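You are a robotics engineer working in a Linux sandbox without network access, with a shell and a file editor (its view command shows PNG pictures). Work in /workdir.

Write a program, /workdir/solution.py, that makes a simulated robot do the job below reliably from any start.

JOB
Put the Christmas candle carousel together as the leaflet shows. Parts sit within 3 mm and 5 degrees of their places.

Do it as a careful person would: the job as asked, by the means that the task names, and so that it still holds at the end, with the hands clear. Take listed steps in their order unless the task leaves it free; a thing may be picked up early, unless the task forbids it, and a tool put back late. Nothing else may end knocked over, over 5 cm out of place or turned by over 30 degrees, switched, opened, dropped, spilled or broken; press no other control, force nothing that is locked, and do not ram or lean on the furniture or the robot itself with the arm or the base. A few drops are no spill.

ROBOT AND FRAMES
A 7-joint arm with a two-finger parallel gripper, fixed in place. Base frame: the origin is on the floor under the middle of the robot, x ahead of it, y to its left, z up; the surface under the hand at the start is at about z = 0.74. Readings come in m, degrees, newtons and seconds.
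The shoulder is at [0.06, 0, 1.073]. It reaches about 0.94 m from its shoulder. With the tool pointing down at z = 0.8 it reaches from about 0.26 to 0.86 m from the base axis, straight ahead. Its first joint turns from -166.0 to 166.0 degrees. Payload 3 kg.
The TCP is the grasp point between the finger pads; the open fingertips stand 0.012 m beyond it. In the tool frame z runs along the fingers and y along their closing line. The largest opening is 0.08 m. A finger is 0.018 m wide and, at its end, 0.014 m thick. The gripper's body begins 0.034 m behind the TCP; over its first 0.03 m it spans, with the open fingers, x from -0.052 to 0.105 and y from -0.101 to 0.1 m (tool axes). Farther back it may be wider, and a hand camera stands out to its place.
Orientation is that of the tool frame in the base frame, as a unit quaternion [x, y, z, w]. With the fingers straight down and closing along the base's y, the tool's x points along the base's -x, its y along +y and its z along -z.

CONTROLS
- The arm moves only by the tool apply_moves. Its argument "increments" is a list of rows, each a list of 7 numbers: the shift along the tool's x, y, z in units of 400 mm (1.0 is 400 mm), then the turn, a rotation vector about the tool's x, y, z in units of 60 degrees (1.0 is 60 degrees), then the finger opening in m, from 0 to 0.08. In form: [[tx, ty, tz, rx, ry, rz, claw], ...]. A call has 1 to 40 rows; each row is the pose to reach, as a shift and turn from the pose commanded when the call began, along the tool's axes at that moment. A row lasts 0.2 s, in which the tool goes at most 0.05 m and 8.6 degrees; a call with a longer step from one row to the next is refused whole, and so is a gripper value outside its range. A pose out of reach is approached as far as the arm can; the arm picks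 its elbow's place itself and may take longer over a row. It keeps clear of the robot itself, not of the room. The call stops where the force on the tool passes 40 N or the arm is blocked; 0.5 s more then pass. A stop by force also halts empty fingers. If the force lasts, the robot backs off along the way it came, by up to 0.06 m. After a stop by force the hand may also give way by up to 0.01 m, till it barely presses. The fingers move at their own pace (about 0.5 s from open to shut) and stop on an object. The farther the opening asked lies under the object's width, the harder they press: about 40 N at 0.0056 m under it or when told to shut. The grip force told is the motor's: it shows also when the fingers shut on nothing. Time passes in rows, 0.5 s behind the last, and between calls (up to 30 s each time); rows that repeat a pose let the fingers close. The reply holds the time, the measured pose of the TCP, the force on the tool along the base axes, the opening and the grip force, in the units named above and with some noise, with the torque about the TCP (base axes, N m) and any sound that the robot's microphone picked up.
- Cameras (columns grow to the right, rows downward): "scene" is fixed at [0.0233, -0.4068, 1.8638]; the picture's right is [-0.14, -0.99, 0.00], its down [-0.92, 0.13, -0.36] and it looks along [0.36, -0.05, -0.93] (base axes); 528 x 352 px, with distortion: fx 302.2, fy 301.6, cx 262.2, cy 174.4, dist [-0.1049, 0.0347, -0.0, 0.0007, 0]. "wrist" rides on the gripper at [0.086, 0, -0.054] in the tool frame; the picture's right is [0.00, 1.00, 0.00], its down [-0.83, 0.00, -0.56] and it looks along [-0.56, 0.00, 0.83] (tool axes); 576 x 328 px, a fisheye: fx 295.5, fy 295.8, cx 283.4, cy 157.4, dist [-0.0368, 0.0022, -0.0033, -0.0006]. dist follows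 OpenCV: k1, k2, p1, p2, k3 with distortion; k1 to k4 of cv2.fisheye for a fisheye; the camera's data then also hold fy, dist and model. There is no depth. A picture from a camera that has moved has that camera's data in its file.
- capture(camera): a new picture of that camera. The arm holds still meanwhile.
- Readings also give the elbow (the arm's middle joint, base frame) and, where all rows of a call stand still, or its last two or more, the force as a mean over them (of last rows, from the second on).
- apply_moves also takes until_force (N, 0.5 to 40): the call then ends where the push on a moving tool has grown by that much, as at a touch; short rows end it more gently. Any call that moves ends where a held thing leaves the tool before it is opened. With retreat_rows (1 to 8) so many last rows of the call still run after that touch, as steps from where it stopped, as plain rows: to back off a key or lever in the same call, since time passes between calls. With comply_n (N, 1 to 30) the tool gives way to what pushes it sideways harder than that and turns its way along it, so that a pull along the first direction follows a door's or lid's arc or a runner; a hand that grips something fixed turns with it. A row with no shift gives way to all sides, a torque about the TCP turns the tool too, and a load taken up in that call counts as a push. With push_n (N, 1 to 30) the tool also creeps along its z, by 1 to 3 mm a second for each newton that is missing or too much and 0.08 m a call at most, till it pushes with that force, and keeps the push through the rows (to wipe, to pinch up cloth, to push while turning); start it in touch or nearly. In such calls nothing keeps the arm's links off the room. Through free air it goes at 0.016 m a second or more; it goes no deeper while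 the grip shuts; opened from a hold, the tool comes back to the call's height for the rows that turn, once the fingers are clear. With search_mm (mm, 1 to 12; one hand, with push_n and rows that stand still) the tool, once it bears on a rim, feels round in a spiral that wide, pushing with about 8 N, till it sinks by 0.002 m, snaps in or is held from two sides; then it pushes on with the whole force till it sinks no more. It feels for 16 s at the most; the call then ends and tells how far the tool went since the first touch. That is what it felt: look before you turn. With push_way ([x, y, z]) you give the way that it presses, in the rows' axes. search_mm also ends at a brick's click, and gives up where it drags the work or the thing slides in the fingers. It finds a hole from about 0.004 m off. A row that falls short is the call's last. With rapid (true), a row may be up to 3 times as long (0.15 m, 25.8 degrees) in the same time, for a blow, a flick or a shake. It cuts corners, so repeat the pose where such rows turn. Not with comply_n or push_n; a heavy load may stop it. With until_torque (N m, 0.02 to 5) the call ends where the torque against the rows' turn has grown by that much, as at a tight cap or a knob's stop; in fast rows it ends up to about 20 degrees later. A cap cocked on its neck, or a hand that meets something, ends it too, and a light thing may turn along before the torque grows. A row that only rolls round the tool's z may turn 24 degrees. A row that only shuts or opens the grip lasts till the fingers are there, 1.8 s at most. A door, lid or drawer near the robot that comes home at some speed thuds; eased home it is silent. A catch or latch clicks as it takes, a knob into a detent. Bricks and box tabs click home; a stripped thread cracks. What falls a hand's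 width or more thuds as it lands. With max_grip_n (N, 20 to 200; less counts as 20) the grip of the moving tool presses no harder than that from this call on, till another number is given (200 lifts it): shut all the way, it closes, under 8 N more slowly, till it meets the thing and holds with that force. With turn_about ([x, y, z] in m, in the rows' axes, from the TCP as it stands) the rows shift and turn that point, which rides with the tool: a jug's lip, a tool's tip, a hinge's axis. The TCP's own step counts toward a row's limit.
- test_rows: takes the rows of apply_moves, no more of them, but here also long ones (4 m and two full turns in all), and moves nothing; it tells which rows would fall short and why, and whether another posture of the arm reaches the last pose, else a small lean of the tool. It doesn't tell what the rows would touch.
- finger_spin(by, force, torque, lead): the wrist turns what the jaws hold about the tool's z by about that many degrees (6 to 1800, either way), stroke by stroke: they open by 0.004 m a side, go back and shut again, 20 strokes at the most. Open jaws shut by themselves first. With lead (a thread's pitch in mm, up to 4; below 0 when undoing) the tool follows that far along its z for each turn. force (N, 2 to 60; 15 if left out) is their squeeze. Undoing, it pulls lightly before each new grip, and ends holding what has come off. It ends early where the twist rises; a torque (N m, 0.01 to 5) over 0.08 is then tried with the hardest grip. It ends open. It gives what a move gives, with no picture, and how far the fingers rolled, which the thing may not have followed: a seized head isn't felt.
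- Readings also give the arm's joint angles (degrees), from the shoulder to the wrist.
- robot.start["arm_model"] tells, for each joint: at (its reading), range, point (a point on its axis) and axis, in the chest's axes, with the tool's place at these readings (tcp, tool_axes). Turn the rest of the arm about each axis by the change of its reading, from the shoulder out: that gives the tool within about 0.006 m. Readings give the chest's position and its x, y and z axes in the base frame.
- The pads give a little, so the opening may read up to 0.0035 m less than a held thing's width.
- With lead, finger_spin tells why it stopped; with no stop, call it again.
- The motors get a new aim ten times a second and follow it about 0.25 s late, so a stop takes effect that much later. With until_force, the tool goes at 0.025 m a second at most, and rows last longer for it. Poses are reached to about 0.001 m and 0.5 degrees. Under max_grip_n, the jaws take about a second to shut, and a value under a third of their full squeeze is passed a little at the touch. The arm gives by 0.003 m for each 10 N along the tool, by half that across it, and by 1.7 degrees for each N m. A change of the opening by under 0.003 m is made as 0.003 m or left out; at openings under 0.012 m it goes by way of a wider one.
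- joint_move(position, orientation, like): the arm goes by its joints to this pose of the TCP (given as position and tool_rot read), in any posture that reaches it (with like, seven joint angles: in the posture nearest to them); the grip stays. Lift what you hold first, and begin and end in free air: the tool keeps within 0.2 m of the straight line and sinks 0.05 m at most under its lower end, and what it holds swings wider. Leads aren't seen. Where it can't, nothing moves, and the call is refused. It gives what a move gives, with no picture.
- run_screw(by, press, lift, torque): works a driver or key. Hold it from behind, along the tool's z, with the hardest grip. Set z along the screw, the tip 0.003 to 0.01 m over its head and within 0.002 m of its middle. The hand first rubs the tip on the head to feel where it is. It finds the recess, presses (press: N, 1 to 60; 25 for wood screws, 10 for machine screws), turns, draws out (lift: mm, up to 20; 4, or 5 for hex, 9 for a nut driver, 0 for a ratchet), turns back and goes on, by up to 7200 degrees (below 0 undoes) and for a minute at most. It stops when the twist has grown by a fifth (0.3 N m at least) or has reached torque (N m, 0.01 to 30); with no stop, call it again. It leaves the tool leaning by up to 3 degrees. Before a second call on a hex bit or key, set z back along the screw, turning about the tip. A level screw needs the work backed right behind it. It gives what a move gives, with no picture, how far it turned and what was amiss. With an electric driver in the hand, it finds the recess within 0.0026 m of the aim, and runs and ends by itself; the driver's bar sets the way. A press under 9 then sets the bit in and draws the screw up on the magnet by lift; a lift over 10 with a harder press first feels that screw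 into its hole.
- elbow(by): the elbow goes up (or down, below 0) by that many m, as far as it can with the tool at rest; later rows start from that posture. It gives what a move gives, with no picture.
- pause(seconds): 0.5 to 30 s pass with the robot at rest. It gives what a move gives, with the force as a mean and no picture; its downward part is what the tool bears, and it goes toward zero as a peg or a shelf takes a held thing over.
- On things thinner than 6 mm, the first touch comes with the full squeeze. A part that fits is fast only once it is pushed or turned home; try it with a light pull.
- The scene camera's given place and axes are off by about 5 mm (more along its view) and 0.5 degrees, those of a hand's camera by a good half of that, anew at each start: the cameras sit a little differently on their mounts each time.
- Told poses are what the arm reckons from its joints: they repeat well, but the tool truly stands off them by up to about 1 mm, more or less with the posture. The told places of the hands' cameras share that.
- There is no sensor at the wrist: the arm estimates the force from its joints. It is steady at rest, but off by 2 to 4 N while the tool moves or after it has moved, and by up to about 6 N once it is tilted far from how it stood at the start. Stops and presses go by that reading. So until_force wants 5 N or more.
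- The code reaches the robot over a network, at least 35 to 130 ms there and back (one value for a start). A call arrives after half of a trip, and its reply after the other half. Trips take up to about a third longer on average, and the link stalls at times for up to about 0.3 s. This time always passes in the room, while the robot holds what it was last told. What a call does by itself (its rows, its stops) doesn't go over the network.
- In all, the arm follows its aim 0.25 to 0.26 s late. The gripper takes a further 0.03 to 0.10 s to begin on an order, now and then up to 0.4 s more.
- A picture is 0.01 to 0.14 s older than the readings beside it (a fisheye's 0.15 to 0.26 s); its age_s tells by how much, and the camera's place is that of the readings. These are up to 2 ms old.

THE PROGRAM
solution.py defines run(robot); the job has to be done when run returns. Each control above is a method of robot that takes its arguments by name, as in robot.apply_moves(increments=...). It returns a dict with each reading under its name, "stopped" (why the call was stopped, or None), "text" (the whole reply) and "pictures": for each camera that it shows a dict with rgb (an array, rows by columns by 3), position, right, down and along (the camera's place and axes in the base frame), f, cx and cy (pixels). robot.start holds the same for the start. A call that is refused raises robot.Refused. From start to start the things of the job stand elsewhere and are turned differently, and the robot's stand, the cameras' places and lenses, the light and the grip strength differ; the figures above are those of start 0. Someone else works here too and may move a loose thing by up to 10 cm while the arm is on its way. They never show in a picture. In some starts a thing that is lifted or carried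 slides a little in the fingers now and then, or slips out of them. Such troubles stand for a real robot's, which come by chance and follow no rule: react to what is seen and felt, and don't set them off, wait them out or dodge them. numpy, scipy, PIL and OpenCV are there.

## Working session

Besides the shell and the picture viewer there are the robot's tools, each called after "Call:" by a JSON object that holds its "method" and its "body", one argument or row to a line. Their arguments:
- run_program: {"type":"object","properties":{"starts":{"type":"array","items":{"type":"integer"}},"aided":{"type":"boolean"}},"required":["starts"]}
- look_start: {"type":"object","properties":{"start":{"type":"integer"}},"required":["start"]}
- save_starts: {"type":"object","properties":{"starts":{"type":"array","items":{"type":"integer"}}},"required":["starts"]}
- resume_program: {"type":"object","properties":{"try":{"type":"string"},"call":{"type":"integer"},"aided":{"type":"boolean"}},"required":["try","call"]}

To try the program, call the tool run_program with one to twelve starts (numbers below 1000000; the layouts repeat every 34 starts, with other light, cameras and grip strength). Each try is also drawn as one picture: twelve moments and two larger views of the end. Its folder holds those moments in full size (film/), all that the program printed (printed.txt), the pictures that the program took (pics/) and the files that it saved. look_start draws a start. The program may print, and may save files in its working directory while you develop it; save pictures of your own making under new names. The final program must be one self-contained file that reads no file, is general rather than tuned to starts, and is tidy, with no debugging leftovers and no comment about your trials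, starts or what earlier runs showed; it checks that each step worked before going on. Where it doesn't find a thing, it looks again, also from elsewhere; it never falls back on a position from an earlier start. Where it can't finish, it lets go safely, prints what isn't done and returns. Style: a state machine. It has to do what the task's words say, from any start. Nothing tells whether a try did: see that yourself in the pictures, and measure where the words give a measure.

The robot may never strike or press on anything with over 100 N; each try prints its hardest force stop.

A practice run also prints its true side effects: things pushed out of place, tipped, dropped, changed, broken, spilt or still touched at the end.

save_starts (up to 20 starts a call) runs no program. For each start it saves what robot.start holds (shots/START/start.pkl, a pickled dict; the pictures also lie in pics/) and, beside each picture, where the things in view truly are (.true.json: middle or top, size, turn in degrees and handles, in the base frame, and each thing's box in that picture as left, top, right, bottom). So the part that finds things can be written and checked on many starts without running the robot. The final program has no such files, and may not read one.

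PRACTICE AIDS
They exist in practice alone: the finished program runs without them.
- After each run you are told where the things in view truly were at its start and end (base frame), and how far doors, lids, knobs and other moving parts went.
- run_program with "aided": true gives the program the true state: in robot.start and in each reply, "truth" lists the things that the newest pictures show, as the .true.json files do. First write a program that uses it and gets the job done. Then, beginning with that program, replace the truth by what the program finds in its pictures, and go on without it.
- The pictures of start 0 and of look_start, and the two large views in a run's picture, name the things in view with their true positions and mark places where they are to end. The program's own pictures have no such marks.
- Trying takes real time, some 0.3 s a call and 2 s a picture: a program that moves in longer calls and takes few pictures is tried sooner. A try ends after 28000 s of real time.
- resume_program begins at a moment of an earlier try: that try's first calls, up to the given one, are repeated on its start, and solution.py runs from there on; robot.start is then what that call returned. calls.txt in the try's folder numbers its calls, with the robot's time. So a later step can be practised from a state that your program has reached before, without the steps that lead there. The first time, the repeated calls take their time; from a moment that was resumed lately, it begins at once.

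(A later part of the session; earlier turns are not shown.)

```bash
cd /workdir && cat src/d_view.py src/e_fit.py src/f_find.py
```

```text
# ---------------------------------------------------------------- pictures

# Mean and spread of log(red / green), log(green / blue) and log(brightness), the table cloth being zero.
PAINTS = {
    GREEN: ((0.02, 0.00, -0.2), (0.08, 0.07, 0.45)),
    WOOD: ((0.42, 0.19, 0.22), (0.06, 0.09, 0.38)),
    BROWN: ((0.71, 0.13, -0.2), (0.10, 0.11, 0.50)),
    RED: ((1.30, -0.09, -0.4), (0.26, 0.11, 0.50)),
    BLUE: ((-0.15, -0.62, -0.6), (0.15, 0.18, 0.45)),
    WHITE: ((0.25, -0.10, 0.30), (0.05, 0.07, 0.35)),
    BLACK: ((0.23, -0.14, -0.8), (0.07, 0.07, 0.45)),
    BRASS: ((0.52, 0.66, -0.2), (0.15, 0.28, 0.65)),
    HOLE: ((0.95, 0.00, -1.3), (0.60, 0.25, 0.50)),
    STEEL: ((0.35, -0.02, -0.1), (0.15, 0.16, 0.60)),
    OTHER: ((0.40, 0.00, 0.0), (9.0, 9.0, 9.0)),
}
PAINT_MEAN, PAINT_SPREAD = (np.array([PAINTS[k][i] for k in sorted(PAINTS)], np.float32) for i in (0, 1))
USUAL_CLOTH = np.array([-0.26, 0.15, 4.7], np.float32)


def tones(rgb):
    log = np.log(np.maximum(rgb, 0) + 8)
    return np.stack([log[..., 0] - log[..., 1], log[..., 1] - log[..., 2],
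                     np.log(np.maximum(rgb.mean(-1), 0) + 8)], -1)


def pixel_grid(low, high, step):
    return np.stack(np.meshgrid(np.arange(low[0], high[0], step), np.arange(low[1], high[1], step)), -1).reshape(-1, 2)


class View:
    """A picture with its lens and pose; for the wrist camera also the tool's pose and opening."""

    def __init__(self, picture, camera=None, tool=None, opening=0.0, margin=2.5):
        self.rgb = np.ascontiguousarray(picture["rgb"], np.float32)
        self.size = np.array(self.rgb.shape[1::-1])
        self.focal = np.array([picture["f"], picture.get("fy", picture["f"])])
        self.middle = np.array([picture["cx"], picture["cy"]])
        self.dist = np.array(picture.get("dist", np.zeros(5)), float)
        self.fisheye = picture.get("model") == "fisheye"
        self.camera = self.told(picture) if camera is None else camera
        self.tool, self.opening = tool, opening
        tone = tones(cv2.blur(self.rgb, (3, 3))[::3, ::3]).reshape(-1, 3)
        cloth = tone[(tone[:, 0] < -0.1) & (tone[:, 1] > 0.02) & (tone[:, 1] - tone[:, 0] > 0.27)]
        self.cloth = np.median(cloth, 0) if len(cloth) > 200 else USUAL_CLOTH
        self.hand = [] if tool is None else [Body("hand", fingers_shape(opening, margin), tool)]

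    def labels(self):
        """The colour class of each pixel; HAND where nothing of the room shows."""
        tone = tones(cv2.GaussianBlur(self.rgb, (3, 3), 0.6)) - self.cloth
        costs = [np.sum(((tone - mean) / spread) ** 2, -1) + 2 * np.log(spread).sum() for mean, spread in zip(PAINT_MEAN[:HOLE], PAINT_SPREAD)]
        labels = np.argmin(costs, 0).astype(np.uint8)
        pixels = pixel_grid((0, 0), self.size, 4) + 1.5
        hidden = ~self.shows(pixels, 1) | (cast(self.hand, self.eye, self.rays(pixels))[2] >= 0)
        hidden = hidden.reshape(-1, (self.size[0] + 3) // 4).repeat(4, 0).repeat(4, 1)
        labels[hidden[:self.size[1], :self.size[0]]] = HAND
        labels[[0, -1]] = labels[:, [0, -1]] = HAND
        return labels

    def cells(self, pixels):
        """Rows and columns of pixels; those outside the picture fall on its rim."""
        cells = np.clip(pixels + 0.5, 0, self.size - 1).astype(int)
        return cells[..., 1], cells[..., 0]

    def cover(self, body, others=(), most=1500):
        """Pixels where the body should show, and its colours there."""
        corners = self.project(place(body.pose, body.shape.points[::7]))
        low, high = np.clip([corners.min(0) - 1, corners.max(0) + 2], 0, self.size).astype(int)
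        pixels = pixel_grid(low, high, 1 + int(np.sqrt(np.prod(high - low) / most)))
        _, colour, index = cast([body, *others], self.eye, self.rays(pixels))
        return pixels[index == 0], colour[index == 0]

    @staticmethod
    def told(picture):
        axes = np.array([picture["right"], picture["down"], picture["along"]], float).T
        return pose(picture["position"], Rotation.from_matrix(axes).as_matrix())

    @property
    def eye(self):
        return self.camera[:3, 3]

    def lens(self, points):
        """Pixels of points given in the camera's frame."""
        x, y, z, k = points[..., 0], points[..., 1], points[..., 2], self.dist
        if self.fisheye:
            r = np.hypot(x, y) + 1e-12
            a = np.minimum(np.arctan2(r, z), 1.5)
            s = a * a
            scale = a * (1 + s * (k[0] + s * (k[1] + s * (k[2] + s * k[3])))) / r
            return np.stack([x * scale, y * scale], -1) * self.focal + self.middle
        z = np.maximum(z, 0.5 * np.hypot(x, y) + 1e-9)
        x, y = x / z, y / z
        s = x * x + y * y
        scale = 1 + s * (k[0] + s * (k[1] + s * k[4]))
        return np.stack([x * scale + 2 * k[2] * x * y + k[3] * (s + 2 * x * x),
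                         y * scale + k[2] * (s + 2 * y * y) + 2 * k[3] * x * y], -1) * self.focal + self.middle

    def project(self, points):
        return self.lens(local(self.camera, points))

    def rays(self, pixels):
        ideal = (pixels - self.middle) / self.focal
        for _ in range(6):
            r = np.linalg.norm(ideal, axis=-1, keepdims=True) + 1e-12
            a = r if self.fisheye else np.arctan(r)
            rays = np.concatenate([ideal * np.sin(a) / r, np.cos(a)], -1)
            ideal = ideal + 1.08 * (pixels - self.lens(rays)) / self.focal
        return rays @ self.camera[:3, :3].T

    def on_level(self, pixels, height):
        rays = self.rays(pixels)
        return self.eye + rays * (height - self.eye[2]) / np.minimum(rays[..., 2:], -1e-3)

    def shows(self, pixels, margin=2):
        inside = np.all((pixels > margin) & (pixels < self.size - 1 - margin), -1)
        if self.fisheye:
            inside &= np.linalg.norm((pixels - self.middle) / self.focal, axis=-1) < 1.02
        return inside

    def sample(self, pixels):
        flat = np.asarray(pixels, np.float32).reshape(-1, 2)
        padded = np.vstack([flat, np.zeros((1024 - len(flat) % 1024, 2), np.float32)]).reshape(-1, 1024, 2)
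        rgb = cv2.remap(self.rgb, padded, None, cv2.INTER_LINEAR, borderMode=cv2.BORDER_REPLICATE)
        return rgb.reshape(-1, 3)[:len(flat)].reshape(np.shape(pixels)[:-1] + (3,))

    def likeness(self, rgb, colour):
        """From 0 to 1: how well these pixel values suit a colour class."""
        gap = (tones(rgb) - self.cloth - PAINT_MEAN[colour]) / PAINT_SPREAD[colour]
        return 1 / (1 + (np.sum(gap * gap, -1) / 8) ** 2)


# ---------------------------------------------------------------- fitting shapes to edges

Edges = namedtuple("Edges", "index points normals pixels found")


def visible_edges(view, body, others):
    """Outline points of a body with one colour on one side and another on the other."""
    points, tangents = body.shape.outline(local(body.pose, view.eye))
    pixels = view.project(place(body.pose, points))
    along = view.project(place(body.pose, points + 1e-4 * tangents)) - pixels
    normals = unit(along)[:, ::-1] * (1, -1)
    depth = np.linalg.norm(place(body.pose, points) - view.eye, axis=1)
    index = np.flatnonzero(view.shows(pixels, 5) & (np.linalg.norm(along, axis=1) * depth > 3e-5 * view.focal[0]))
    ray = unit(place(body.pose, points[index]) - view.eye)
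    step = view.rays(pixels[index] + normals[index]) - view.rays(pixels[index])

    def probe(bodies, offsets):
        found = cast(bodies, view.eye, unit(np.vstack([ray + offset * step for offset in offsets])))
        return (item.reshape(len(offsets), -1) for item in found)

    hit, colour, _ = probe([body], (-0.03, 0.03))
    keep = (colour[0] != colour[1]) & (np.abs(hit.min(0) - depth[index]) < 2.5 * MM)
    index, ray, step = index[keep], ray[keep], step[keep]
    hit, colour, _ = probe({body, *others, *view.hand}, (-1.8, -0.03, 0.03, 1.8))
    keep = (colour[0] == colour[1]) & (colour[1] != colour[2]) & (colour[2] == colour[3]) & (colour.max(0) != HAND)
    keep &= hit[1:3].min(0) > depth[index] - 2.5 * MM
    index = index[keep]
    return index, points[index], normals[index], pixels[index], colour[1, keep], colour[2, keep]


def match_edges(view, body, others, reach):
    """Looks up to `reach` pixels across each expected edge for the change between its two colours."""
    index, points, normals, pixels, before, after = visible_edges(view, body, others)
    if not len(index):
        return Edges(index, points, normals, pixels, np.zeros(0))
    offsets = np.arange(-int(2 * reach) - 6, int(2 * reach) + 7) * 0.5
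    line = pixels[:, None] + offsets[:, None] * normals[:, None]
    side = 0.7 * normals[:, None, ::-1] * (1, -1)
    profile = (view.sample(line - side) + view.sample(line + side)) / 2
    first, second = (profile[:, :-10] + profile[:, 2:-8]) / 2, (profile[:, 8:-2] + profile[:, 10:]) / 2
    slope = profile[:, 6:-4] + profile[:, 7:-3] - profile[:, 4:-6] - profile[:, 3:-7]
    offsets, rows = offsets[5:-5], np.arange(len(index))
    suits = view.likeness(first, before[:, None]) * view.likeness(second, after[:, None])
    strength = np.linalg.norm(slope, axis=-1)
    peak = (strength[:, 1:-1] >= strength[:, :-2]) & (strength[:, 1:-1] >= strength[:, 2:])
    score = (np.sqrt(strength) * suits * np.exp(-0.5 * (offsets / reach) ** 2))[:, 1:-1] * peak
    best = score.argmax(1) + 1
    left, top, right = (strength[rows, best + k] for k in (-1, 0, 1))
    offset = offsets[best] + np.clip(0.25 * (right - left) / (2 * top - left - right + 1e-6), -0.3, 0.3)
    found = np.clip(2.5 * suits[rows, best] - 0.25, 0, 1) * np.clip(top / 30 - 0.2, 0, 1) * peak[rows, best - 1]
    return Edges(index, points, normals, pixels + offset[:, None] * normals, found)


def edge_terms(view, body, edges):
    """Pixel errors across the edges, and their slopes for a twist of the body's anchor and of the camera."""
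    seen = local(view.camera, place(body.pose, edges.points))
    pixels = view.lens(seen)
    error = np.sum((pixels - edges.pixels) * edges.normals, 1)
    slope = np.stack([np.sum((view.lens(seen + 1e-5 * axis) - pixels) * edges.normals, 1) for axis in (X, Y, Z)], 1) / 1e-5
    own = slope @ view.camera[:3, :3].T @ (body.pose @ body.anchor)[:3, :3]
    return error, np.hstack([own, np.cross(local(body.anchor, edges.points), own), -slope, -np.cross(seen, slope)])


def views_of(body, views, count=5):
    """The nearest views that have the body in them."""
    points = place(body.pose, body.shape.points[::23])
    near = [view for view in views if view.shows(view.project(points)).mean() > 0.35]
    return sorted(near, key=lambda view: np.linalg.norm(view.eye - body.centre))[:count]


def fit(views, bodies, others, reaches, mount_slack=FIRM):
    """Moves the bodies, and the camera on its mount, till the edges meet those in the pictures. Gives the camera's move."""
    starts, cameras = [body.pose for body in bodies], [view.camera for view in views]
    stiffness = (np.array([body.slack for body in bodies] + [mount_slack]) * np.repeat([MM, np.radians(1)], 3)).ravel() ** -2
    twists = np.zeros((len(bodies) + 1, 6))
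    for reach in reaches:
        matches = [(number, view, match_edges(view, body, others, reach))
                   for number, body in enumerate(bodies) for view in views_of(body, views)]
        for scale in (0.5, 0.25, 0.15):
            normal, pull = np.diag(stiffness), stiffness * twists.ravel()
            for number, view, edges in matches:
                error, slopes = edge_terms(view, bodies[number], edges)
                weight = edges.found / (1 + (error / (scale * reach + 0.1)) ** 2) * 25 / (1 + len(error) / 80)
                block = np.r_[6 * number:6 * number + 6, -6:0]
                normal[np.ix_(block, block)] += slopes.T @ (slopes * weight[:, None])
                pull[block] += slopes.T @ (weight * error)
            twists -= np.linalg.solve(normal, pull).reshape(-1, 6)
            for body, start, vector in zip(bodies, starts, twists):
                body.pose = start @ body.anchor @ twist(vector) @ inverse(body.anchor)
            for view, camera in zip(views, cameras):
                view.camera = camera @ twist(twists[-1])
    return twist(twists[-1])


def agreement(views, body, others):
    """From 0 to 1: the share of the body's edges that the pictures show where they should be."""
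    met, expected = 0.0, 6.0
    for view in views_of(body, views):
        edges = match_edges(view, body, others, 2.5)
        error, _ = edge_terms(view, body, edges)
        met, expected = met + np.sum(edges.found * np.exp(-0.5 * error ** 2)), expected + len(error)
    return met / expected


# ---------------------------------------------------------------- finding things

LEVEL, TUMBLED = (5, 5, 0.6, 0.1, 0.1, 8), (4, 4, 4, 10, 10, 8)

# Roll and pitch in degrees, and mm above the table, of the ways in which things come to rest.
RESTS = {
    "post": [(0, 0, 6), (0, 0, 0)],
    "candle": [(0, 0, 6), (0, 0, 0)],
    "vane": [(-38, 9, 0), (0, 4, 9), (88, -12, 0), (-88, -10, 0), (160, 5, 0), (-25, -5, 8)],
}


def resting(shape, roll, pitch, height):
    axes = turn(Y, pitch) @ turn(X, roll)
    return pose((0, 0, TABLE + height * MM - (shape.points @ axes[2]).min()), axes)


def spread_out(points, count):
    """Indices of some points that lie far apart, beginning with the first."""
    chosen, gaps = [0], np.full(len(points), np.inf)
    while len(chosen) < min(count, len(points)):
        gaps = np.minimum(gaps, np.linalg.norm(points - points[chosen[-1]], axis=1))
        chosen.append(gaps.argmax())
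    return chosen


@functools.cache
def probes(shape):
    """Points inside a shape with their colours, and points just outside it."""
    if shape is SHAPES["leaflet"]:
        rim = [(0, 0), (0, -1), (0, 1)] + [(0, y) for y in np.linspace(-0.9, 0.9, 12)] + list(itertools.product(np.linspace(0.02, 0.1, 6), (-1, 1)))
        inner, outer = (np.array([(up + gap) * turn(Y, -60)[:, 0] + y * (0.211 - gap) * Y for up, y in rim]) for gap in (0.008, -0.012))
        return inner, np.full(len(rim), WHITE), outer
    margin = 4 * MM + shape.radius / 40
    points = np.random.default_rng(0).uniform(shape.low - 2 * margin, shape.high + 2 * margin, (60000, 3))
    gaps, colours = shape.distance(points)
    inner = np.flatnonzero((gaps < -0.15 * margin) & (colours < HOLE))
    inner = inner[np.argsort(np.linalg.norm(points[inner] - points[inner].mean(0), axis=1) + 5 * gaps[inner])]
    chosen = list(inner[spread_out(points[inner], 36)])
    for colour in set(colours[inner]) - {colours[inner[0]]}:
        rare = inner[colours[inner] == colour]
        chosen += list(rare[spread_out(points[rare], 6)])
    outer = points[(gaps > margin) & (gaps < 1.4 * margin)]
    return points[chosen], colours[chosen], outer[spread_out(outer, 36)]


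def table_top(views):
    """Corners of the part of the table cloth that the views show."""
    spots = np.insert(pixel_grid((-1.5, -1.5), (1.495, 1.495), 0.01), 2, TABLE, 1)
    green = np.any([view.labels[view.cells(view.project(spots))] == GREEN for view in views], 0)
    green = cv2.morphologyEx(green.reshape(300, 300).astype(np.uint8), cv2.MORPH_OPEN, np.ones((5, 5), np.uint8))
    _, patches = cv2.connectedComponents(cv2.dilate(green, np.ones((15, 15), np.uint8)))
    largest = np.bincount(patches.ravel(), green.ravel()).argmax()
    return cv2.boxPoints(cv2.minAreaRect(spots[((patches == largest) & (green > 0)).ravel(), :2].astype(np.float32)))


def inset(corners, points):
    """How far points lie within a rectangle, seen from above."""
    inward = unit(np.roll(corners, -1, 0) - corners)
    return (np.asarray(points)[..., :2] @ inward.T - np.sum(corners * inward, 1)).min(-1)


class Search:
    """Finds things in a set of views by the colours that the things already known leave unexplained."""

    def __init__(self, views, known, table):
        self.views, self.known, self.table = views, [], table
        self.labels = [view.labels.copy() for view in views]
        self.random = np.random.default_rng(0)
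        for view, labels in zip(views, self.labels):
            pixels = pixel_grid((0, 0), view.size, 1)
            beyond = view.cells(pixels[inset(table, view.on_level(pixels, TABLE)) < 0.015])
            labels[beyond] = np.where(labels[beyond] == GREEN, GREEN, HAND)
        for body in known:
            self.explain(body)

    def explain(self, body):
        self.known.append(body)
        for view, labels in zip(self.views, self.labels):
            pixels, colours = view.cover(body, most=1e9)
            cells = view.cells(pixels)
            labels[cells] = np.where(labels[cells] == colours, OTHER, labels[cells])

    def _seen(self, poses, points):
        world = points @ poses[:, :3, :3].transpose(0, 2, 1) + poses[:, None, :3, 3]
        return np.array([labels[view.cells(view.project(world))] for view, labels in zip(self.views, self.labels)])

    def _inside(self, poses, points, colours):
        seen = self._seen(poses, points)
        votes = np.where((seen == colours) & (seen != OTHER), 1, np.where(seen == GREEN, -1.0, 0.2 * (seen != HAND)))
        return (votes.sum(0) / np.maximum((seen != HAND).sum(0), 1)).mean(1)

    def _score(self, shape, poses):
        points, colours, outer = probes(shape)
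        seen = self._seen(poses, outer)
        clear = np.where(seen == GREEN, 1, 0.7 * ((seen != colours[0]) & (seen != HAND))).max(0).mean(1)
        return self._inside(poses, points, colours) + 0.7 * clear

    def _guesses(self, shape, rest, period):
        """Poses of one rest, at all places and turns, whose inner points show the right colours."""
        points, colours, _ = probes(shape)
        span = np.linalg.norm(((shape.points - points[0]) @ rest[:3, :3].T)[:, :2], axis=1).max()
        step = 2.5 * MM + span / 35
        first = place(rest, points[0])
        spots = np.insert(pixel_grid(self.table.min(0), self.table.max(0), step), 2, first[2], 1)
        spots = spots[inset(self.table, spots) > 0]
        seen = self._seen(np.eye(4)[None], spots)[:, 0]
        spots = spots[((seen == colours[0]).sum(0) > 0) & ((seen == GREEN).sum(0) < 0.26 * (seen != HAND).sum(0))]
        for body in self.known:
            spots = spots[body.shape.distance(local(body.pose, spots))[0] > 0]
        count, found = 1 + int(np.radians(period) * span / (1.4 * step)), []
        for yaw in np.arange(count) * period / count:
            poses = np.tile(turned_about(rest, first, turn(Z, yaw)), (len(spots), 1, 1))
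            poses[:, :3, 3] += spots - first
            for used, least in ((slice(1, 3), -0.1), (slice(3, 7), 0.1), (slice(0, 16), 0.36)):
                poses = poses[self._inside(poses, points[used], colours[used]) > least]
            found.append(poses)
        return np.concatenate(found)

    def _sharpen(self, body):
        """Climbs to the best colour score near the body's pose, then fits its edges. Gives the agreement."""
        for scale in (1, 0.8, 0.6, 0.4):
            twists = self.random.normal(size=(150, 6)) * body.slack * np.repeat([MM, np.radians(1)], 3) * scale
            twists[:, 3:] *= min(1, 0.06 / body.shape.radius)
            moves = np.tile(np.eye(4), (len(twists), 1, 1))
            moves[:, :3, 3], moves[:, :3, :3] = twists[:, :3], spin(twists[:, 3:])
            scores = self._score(body.shape, body.pose @ body.anchor @ moves @ inverse(body.anchor))
            body.pose = body.pose @ body.anchor @ twist(twists[np.argsort(-scores)[:8]].mean(0)) @ inverse(body.anchor)
        fit(self.views, [body], self.known, (5, 3, 2))
        return agreement(self.views, body, self.known)

    def find(self, name, count):
        """Up to `count` things of one kind that are not known yet."""
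        shape, rests = SHAPES[name], RESTS.get(name, [(0, 0, 0)])
        guesses = [self._guesses(shape, resting(shape, *rest), 360 if any(rest[:2]) else PERIODS.get(name, 0)) for rest in rests]
        poses, ways = np.concatenate(guesses), np.repeat(range(len(rests)), [len(guess) for guess in guesses])
        centres = poses[:, :3, :3] @ shape.centre + poses[:, :3, 3]
        scores = np.concatenate([self._score(shape, part) for part in np.array_split(poses, 1 + len(poses) // 2000)])
        found, misses = [], 0
        while len(found) < count and misses < 4 and scores.max(initial=0) > 0.8:
            gaps, top = np.linalg.norm(centres - centres[scores.argmax()], axis=1), scores.max()
            rivals = np.flatnonzero((gaps < 0.02) & (scores > top - 0.3))
            rivals = rivals[np.argsort(-scores[rivals])]
            quality, best = 0.45, None
            notes = []
            for index in rivals[np.sort(np.unique(ways[rivals], return_index=True)[1])]:
                body = Body(name, shape, poses[index], TUMBLED if any(rests[ways[index]][:2]) else LEVEL)
                result = self._sharpen(body)
                notes.append(round(float(result), 2))
                if result > quality:
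                    quality, best = result, body
                if quality > 0.8:
                    break
            scores[gaps < 0.012] = 0
            if best is None:
                log('   miss', name, body.centre, top, notes)
                misses += 1
            else:
                best.note = (len(poses), round(float(top), 2), notes)
                found.append(best)
                self.explain(best)
                stale = (gaps < 2 * shape.radius) & (scores > 0.8)
                scores[stale] = self._score(shape, poses[stale])
        return found


PERIODS = {"leaflet": 360, "base": 90, "vane rack": 360, "post rack": 360, "turntable": 120, "hub": 60, "cross": 90, "vane": 360}
COUNTS = {"post": 4, "candle": 4, "singer": 2, "vane": 6}
```

```bash
cd /workdir && cat src/g_arm.py src/h_plan.py
```

```text
# ---------------------------------------------------------------- the arm

class Trouble(Exception):
    """A step did not work out."""


def hand_axes(azimuth, lean=0.0):
    """Fingers down, camera looking toward the azimuth; a positive lean swings the fingers that way."""
    return turn(Z, azimuth) @ turn(Y, -lean) @ np.diag([-1.0, 1.0, -1.0])


class Kinematics:
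    """Forward and inverse kinematics for many postures at once; angles in degrees."""

    def __init__(self, start):
        model, chest = start["arm_model"], np.array(start["chest position"])
        self.zero = np.array(model["at"], float)
        self.low, self.high = np.array(model["range"], float).T
        self.points, self.axes = np.array(model["point"]) + chest, unit(model["axis"])
        self.tool = pose(start["position"], Rotation.from_quat(start["tool_rot"]).as_matrix())
        self.shoulder = self.points[0]

    def forward(self, joints):
        """Tool poses, and a point and the direction of each joint's axis."""
        angles = np.radians(np.atleast_2d(joints) - self.zero)
        frames = np.tile(np.eye(4), (len(angles), 1, 1))
        step, points, axes = frames.copy(), [], []
        for point, axis, a in zip(self.points, self.axes, angles.T[:, :, None, None]):
            points.append(frames[:, :3, :3] @ point + frames[:, :3, 3])
            axes.append(frames[:, :3, :3] @ axis)
            skew = np.cross(np.eye(3), axis)
            step[:, :3, :3] = np.eye(3) + np.sin(a) * skew + (1 - np.cos(a)) * (skew @ skew)
            step[:, :3, 3] = point - step[:, :3, :3] @ point
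            frames = frames @ step
        return frames @ self.tool, np.stack(points, 1), np.stack(axes, 1)

    def strain(self, joints):
        """Per joint: how awkward a posture is."""
        near_limit = np.maximum(0, 1 - np.minimum(joints - self.low, self.high - joints) / (20, 20, 20, 14, 20, 25, 25))
        result = 3 * near_limit ** 2 + (joints / (1e3, 1e3, 70, 1e3, 130, 1e3, 1e3)) ** 2
        result[..., 3] += 3 * np.maximum(0, 1 - (joints[..., 3] - 27) / 25) ** 2
        result[..., 5] += 0.5 * np.exp(-(joints[..., 5] / 15) ** 2)
        return result

    def solve(self, goals, joints, rounds=36):
        """Postures near the given ones that reach the goals, and their strain (infinite where none does)."""
        goals, joints = np.array(goals), np.array(joints, float)
        for count in range(rounds):
            tools, points, axes = self.forward(joints)
            twists = Rotation.from_matrix(goals[:, :3, :3] @ tools[:, :3, :3].transpose(0, 2, 1)).as_rotvec()
            error = np.hstack([goals[:, :3, 3] - tools[:, :3, 3], 0.3 * twists])
            slopes = np.concatenate([np.cross(axes, tools[:, None, :3, 3] - points), 0.3 * axes], 2)
            ease = np.clip(2 * (self.strain(joints - 0.5) - self.strain(joints + 0.5)), -0.1, 0.1) * (count < rounds - 6)
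            wanted = error - np.einsum("njk,nj->nk", slopes, ease)
            square = slopes.transpose(0, 2, 1) @ slopes + 2e-4 * np.eye(6)
            step = ease + (slopes @ np.linalg.solve(square, wanted[:, :, None]))[:, :, 0]
            step *= np.minimum(1, 0.4 / (np.abs(step).max(1, keepdims=True) + 1e-9))
            joints = np.clip(joints + np.degrees(step), self.low + (3, 3, 3, 25, 3, 4, 4), self.high - 4)
        return joints, np.where(np.linalg.norm(error, axis=1) < 0.5 * MM, self.strain(joints).sum(1), np.inf)

    def postures(self, goals):
        """The easiest posture for each goal, and its strain."""
        goals = np.array(goals)
        bearing, seeds = heading((goals[:, :3, 3] - self.shoulder).T), []
        roll = wrap(bearing - heading(goals[:, :3, 1].T) + 135) - 45
        for side in (0, -1, 1):
            seed = np.tile([25.0 * side, 25, -35 * side, 110, 20 * side, 50, 0], (len(goals), 1))
            seed[:, 0] += bearing
            seed[:, 6] = np.clip(roll, self.low[6] + 10, self.high[6] - 10)
            seeds.append(seed)
        joints, strain = self.solve(np.tile(goals, (3, 1, 1)), np.vstack(seeds))
        best = strain.reshape(3, -1).argmin(0) * len(goals) + np.arange(len(goals))
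        return joints[best], strain[best]


class Arm:
    """Moves the tool to poses in the base frame and keeps the newest readings."""

    def __init__(self, robot):
        self.robot = robot
        self.kinematics = Kinematics(robot.start)
        self.claw = 0.08
        self._read(robot.start)
        self.aim = self.tool

    def _read(self, reply):
        self.tool = pose(reply["position"], Rotation.from_quat(reply["tool_rot"]).as_matrix())
        self.joints = np.array(reply["joint angles"], float)
        self.force = np.array(reply.get("mean force", reply["contact_force"]), float)
        self.opening = reply["width"]
        self.text = reply["text"]
        self.short = "out of reach" in self.text
        self.stopped = reply["stopped"]
        if self.stopped or self.short:
            self.aim = self.tool

    def _rows(self, goals, **options):
        steps = [inverse(self.aim) @ goal for goal in goals]
        rows = [[*map(float, step[:3, 3] / 0.4), *map(float, np.degrees(spin_of(step)) / 60), float(self.claw)]
                for step in steps]
        reply = self.robot.apply_moves(increments=rows, **options)
        self.aim = goals[-1]
        self._read(reply)

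    def glide(self, *goals, step=0.04, degrees=7.5, rest=0, **options):
        """Goes through the goals in straight lines; tells whether it got to the last."""
        path = [self.aim]
        for goal in goals:
            start = path[-1]
            distance, bend = apart(start, goal)
            count = max(1, int(np.ceil(max(distance / step, bend / degrees))))
            path += [between(start, goal, (k + 1) / count) for k in range(count)]
        path = path[1:] + path[-1:] * rest
        for first in range(0, len(path), 40):
            self._rows(path[first:first + 40], **options)
            if self.stopped or self.short:
                return False
        return True

    def move(self, *goals, **options):
        """Like glide, through what should be free air."""
        if any(apart(self.aim, goal) > (1e-6, 0) for goal in goals) and not self.glide(*goals, **options):
            raise Trouble(self.stopped or "the pose is out of reach")

    def jump(self, goal, joints):
        """Goes by the joints, a long way in stages."""
        stages = np.linspace(self.joints, joints, 2 + int(np.abs((joints - self.joints) / (50, 60, 60, 80, 120, 90, 200)).max()))[1:]
        for tool, like in zip([*self.kinematics.forward(stages)[0][:-1], goal], stages):
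            reply = self.robot.joint_move(position=tool[:3, 3].tolist(), like=like.tolist(),
                                          orientation=Rotation.from_matrix(tool[:3, :3]).as_quat().tolist())
            self.aim = tool
            self._read(reply)
            if self.stopped:
                raise Trouble(self.stopped)

    def rest(self):
        self._read(self.robot.pause(seconds=0.5))

    def fingers(self, opening, rest=1):
        self.claw = min(0.08, opening)
        self.glide(self.aim, rest=rest)


# ---------------------------------------------------------------- planning

# One step of the leaflet: parts, what takes them, their seats on it, how deep they go on, and the turns that a seat allows.
Step = namedtuple("Step", "names carrier seats depth period")
STEPS = (
    Step(("turntable",), "base", ring(0, 1, 15, 22), 52.2 * MM, 30),
    Step(("singer", "snowman"), "turntable", ring(30, 3, 0, 6), 9.4 * MM, 15),
    Step(("post",), "base", ring(62, 4, 0, 18), 15.6 * MM, 15),
    Step(("cross",), "base", ring(0, 1, 0, 123.2), 13.8 * MM, 90),
    Step(("candle",), "base", ring(83, 4, 45, 20.2), 12.6 * MM, 15),
    Step(("hub",), "turntable", ring(0, 1, 30, 133.7), 15.3 * MM, 60),
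    Step(("vane",), "hub", ring(17.5, 6, 0, 23), 16.1 * MM, 360),
)

# The tool's pose in the part's frame before and after the fingers shut, the part's width there, and a price.
Grip = namedtuple("Grip", "before after width cost")
Plan = namedtuple("Plan", "part grip pick_joints seat goal goal_joints")
PLAY = 10 * MM


def grips(spot, width, cost, azimuths=range(0, 360, 15), leans=(0, 15, -15, 30, -30, 45), frames=(np.eye(4),), rolls=(0,)):
    """Grips at a spot (mm) in each frame; `rolls` are angles about its x axis that the shutting fingers put right."""
    result = []
    for frame, azimuth, lean, roll in itertools.product(frames, azimuths, leans, rolls):
        tool = pose(turn(Z, azimuth) @ spot * MM, hand_axes(azimuth, lean))
        result.append(Grip(frame @ pose(axes=turn(X, roll)) @ tool, frame @ tool, width * MM, cost + (lean / 35) ** 2 + (roll / 16) ** 2))
    return result


BLOCK = pose((24 * MM, 0, 6.8 * MM))
GRIPS = {
    "turntable": grips((0, 0, 122), 16, 0),
    "singer": grips((0, 0, 44), 15, 0, leans=(0, 20, 35, 40, 45)),
    "snowman": grips((0, 0, 38), 17.6, 0, leans=(0, 20, 35, 40, 45)),
    "post": grips((0, 0, 97), 17.6, 0),
    "cross": grips((0, 0, 14), 13, 0, (0,), (0,), ring(38, 4)) + grips((0, 0, 16), 13, 1.5, (0, 180), (0, 15, -15), ring(38, 4)),
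    "candle": grips((0, 0, 55), 13.6, 0),
    "hub": grips((0, 0, 17), 53.8, 0),
    "vane": [grip for height, azimuth in itertools.product((7, 9), (0, 180))
             for grip in grips((0, 0, height), 11.6, (height - 7) / 4 + azimuth / 120, (azimuth,), (0, 10, -10, 22, -22, 35), (BLOCK,),
                               (0, 7, -7, 14, -14, 19, 25, 30))],
}


def skin(xs, ys, zs, spacing):
    """Points on the faces of a box; sizes in mm."""
    grid = np.stack(np.meshgrid(*(np.linspace(a, b, 2 + int(abs(b - a) / spacing)) for a, b in (xs, ys, zs))), -1)
    outer = np.ones(grid.shape[:3], bool)
    outer[1:-1, 1:-1, 1:-1] = False
    return grid[outer] * MM


FINGER_POINTS = np.vstack([skin((-9, 9), (0, 14), (-10, 12), 6), skin((-10, 10), (6, 20), (-20, -14), 7), skin((-10, 10), (10, 27), (-34, -25), 7)])
HAND_POINTS = np.vstack([skin((-21, 21), (-101, 101), (-60, -34), 9), skin((-31, 31), (-102, 102), (-100, -68), 12),
                         skin((-52, -20), (-16, 16), (-82, -46), 9), skin((72, 106), (-15, 15), (-90, -53), 9),
                         skin((30, 72), (-15, 15), (-100, -78), 12), skin((-44, 44), (-90, 44), (-210, -106), 22)])
BALL_POINTS = unit(skin((-1, 1), (-1, 1), (-1, 1), 1.5))


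class Relief:
    """The heights of all that stands on the table, grown sideways by each of several margins."""

    CELL, MARGINS, COSTS = 2 * MM, np.array([2, 4, 8, 20]) * MM, np.array([np.inf, 3.0, 1.0, 0.25, 0.0])

    def __init__(self, bodies, table):
        self.corner = table.min(0) - 0.05
        heights = np.full(((table.max(0) + 0.05 - self.corner) / self.CELL).astype(int), TABLE, np.float32)
        self.maps = [heights]
        for body in bodies:
            points = place(body.pose, body.shape.points)
            low, high = np.transpose(self.cells(np.array([points.min(0), points.max(0)])))
            cells, eye = pixel_grid(low, high + 1, 1), body.centre + 100 * Z
            rays = unit(np.insert(self.corner + cells * self.CELL, 2, TABLE, 1) - eye)
            heights[tuple(cells.T)] = np.maximum(heights[tuple(cells.T)], eye[2] + rays[:, 2] * cast([body], eye, rays)[0])
        self.maps = [cv2.dilate(heights, cv2.getStructuringElement(cv2.MORPH_ELLIPSE, (2 * round(margin / self.CELL) + 1,) * 2))
                     for margin in self.MARGINS]

    def cells(self, points):
        cells = np.clip((points[..., :2] - self.corner) / self.CELL + 0.5, 0, np.array(self.maps[0].shape) - 1).astype(int)
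        return cells[..., 0], cells[..., 1]

    def cost(self, points, headroom=1.0):
        """The price of each set of points for coming near things; `headroom` is the share of a margin needed above them."""
        cells = self.cells(points)
        return self.COSTS[sum((points[..., 2] - heights[cells]).min(-1) > max(MM, headroom * margin)
                              for heights, margin in zip(self.maps, self.MARGINS))]

    def arm_cost(self, kinematics, joints):
        _, points, axes = kinematics.forward(joints)
        elbow, wrist, last = points[:, 3], points[:, 5], points[:, 6] - 0.1 * axes[:, 6]
        centres = [last, wrist + 0.065 * axes[:, 5], wrist - 0.065 * axes[:, 5]] + [wrist + share * (elbow - wrist) for share in (0, 0.2, 0.4, 0.7)]
        return self.cost((np.stack(centres, 1)[:, :, None] + 0.07 * BALL_POINTS).reshape(len(joints), -1, 3))


def placed(tools, points):
    return points @ tools[:, :3, :3].transpose(0, 2, 1) + tools[:, None, :3, 3]


def finger_points(openings):
    finger = FINGER_POINTS + np.reshape(openings, (-1, 1, 1)) / 2 * Y
    return np.concatenate([finger, finger * (1, -1, 1)], 1)


def way_out(tool):
    """The upward direction in the plane of the finger pads."""
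    return unit(Z - tool[2, 1] * tool[:3, 1])


def rate(kinematics, relief, tools, openings):
    """The price and the posture for each tool pose."""
    _, first, back = np.unique(np.round(tools.reshape(-1, 16) + 0.1234567, 4), axis=0, return_index=True, return_inverse=True)
    tools, openings = tools[first], openings[first]
    costs, joints = np.full(len(tools), np.inf), np.zeros((len(tools), 7))
    for part in np.array_split(np.flatnonzero(tools[:, 2, 2] < -0.3), 1 + len(tools) // 300):
        costs[part] = (relief.cost(placed(tools[part], finger_points(openings[part])), 0)
                       + relief.cost(placed(tools[part], HAND_POINTS), 0.5))
    free = np.flatnonzero(np.isfinite(costs))
    if len(free):
        joints[free], strain = kinematics.postures(tools[free])
        costs[free] += strain + relief.arm_cost(kinematics, joints[free])
    return costs[back], joints[back]


def best_plan(kinematics, bodies, table, parts, goals):
    """The cheapest way to bring one of the parts to one of the goals, each a seat, a pose and a price."""
    best, least, outcomes = None, np.inf, {}
    for part in parts:
        relief, choices = Relief([body for body in bodies if body is not part], table), GRIPS[part.name]
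        before, after, widths, prices = map(np.array, zip(*choices))
        if part.name not in outcomes:
            tools = np.concatenate([goal @ after for _, goal, _ in goals])
            outcomes[part.name] = rate(kinematics, relief, tools, np.tile(widths + PLAY, len(goals)))
        goal_costs, goal_joints = outcomes[part.name]
        pick_costs, pick_joints = rate(kinematics, relief, part.pose @ before, widths + PLAY)
        costs = goal_costs.reshape(len(goals), -1) + pick_costs + prices + np.array([[price] for *_, price in goals])
        if costs.min() < least:
            (goal, grip), least = np.unravel_index(costs.argmin(), costs.shape), costs.min()
            best = Plan(part, choices[grip], pick_joints[grip], *goals[goal][:2], goal_joints[costs.argmin()])
    return best, least


def figure_cost(kinematics, bodies, table, turntable):
    """The price of setting the figures on a turntable that stands like this."""
    relief = Relief([*bodies, Body("turntable", SHAPES["turntable"], turntable)], table)
    _, after, widths, prices = map(np.array, zip(*GRIPS["snowman"]))
    return sum(min(20, np.min(prices + rate(kinematics, relief, turntable @ seat @ after, widths + PLAY)[0])) for seat in STEPS[1].seats)


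def raised(kinematics, tool, height):
    """The pose above a tool pose, drawn in where the arm would not reach it."""
    rise = max(0, height - tool[2, 3])
    wrist = tool[:3, 3] + rise * Z - 0.207 * tool[:3, 2] - kinematics.shoulder
    excess = max(0, np.linalg.norm(wrist) - 0.75) * (height > 1.0 and rise > 0)
    return shifted(tool, rise * Z - 1.1 * excess * unit(wrist * (1, 1, 0)))


def route(kinematics, relief, ends, postures, load):
    """Poses above both ends, and their postures, between which the joints swing clear of everything."""
    points = np.vstack([HAND_POINTS, finger_points(0.08)[0], finger_points(0.02)[0], load])
    for height in np.arange(TABLE + 0.12, TABLE + 0.5, 0.06):
        tops = [raised(kinematics, end, height) for end in ends]
        joints, strain = kinematics.solve(tops, postures)
        path = np.linspace(*joints, 50)
        sweep = placed(kinematics.forward(path)[0], points)
        if np.isfinite(strain).all() and not relief.cost(sweep, 2).any() and np.isfinite(relief.arm_cost(kinematics, path)).all():
            return tops, joints
    raise Trouble("the arm finds no clear way")
```

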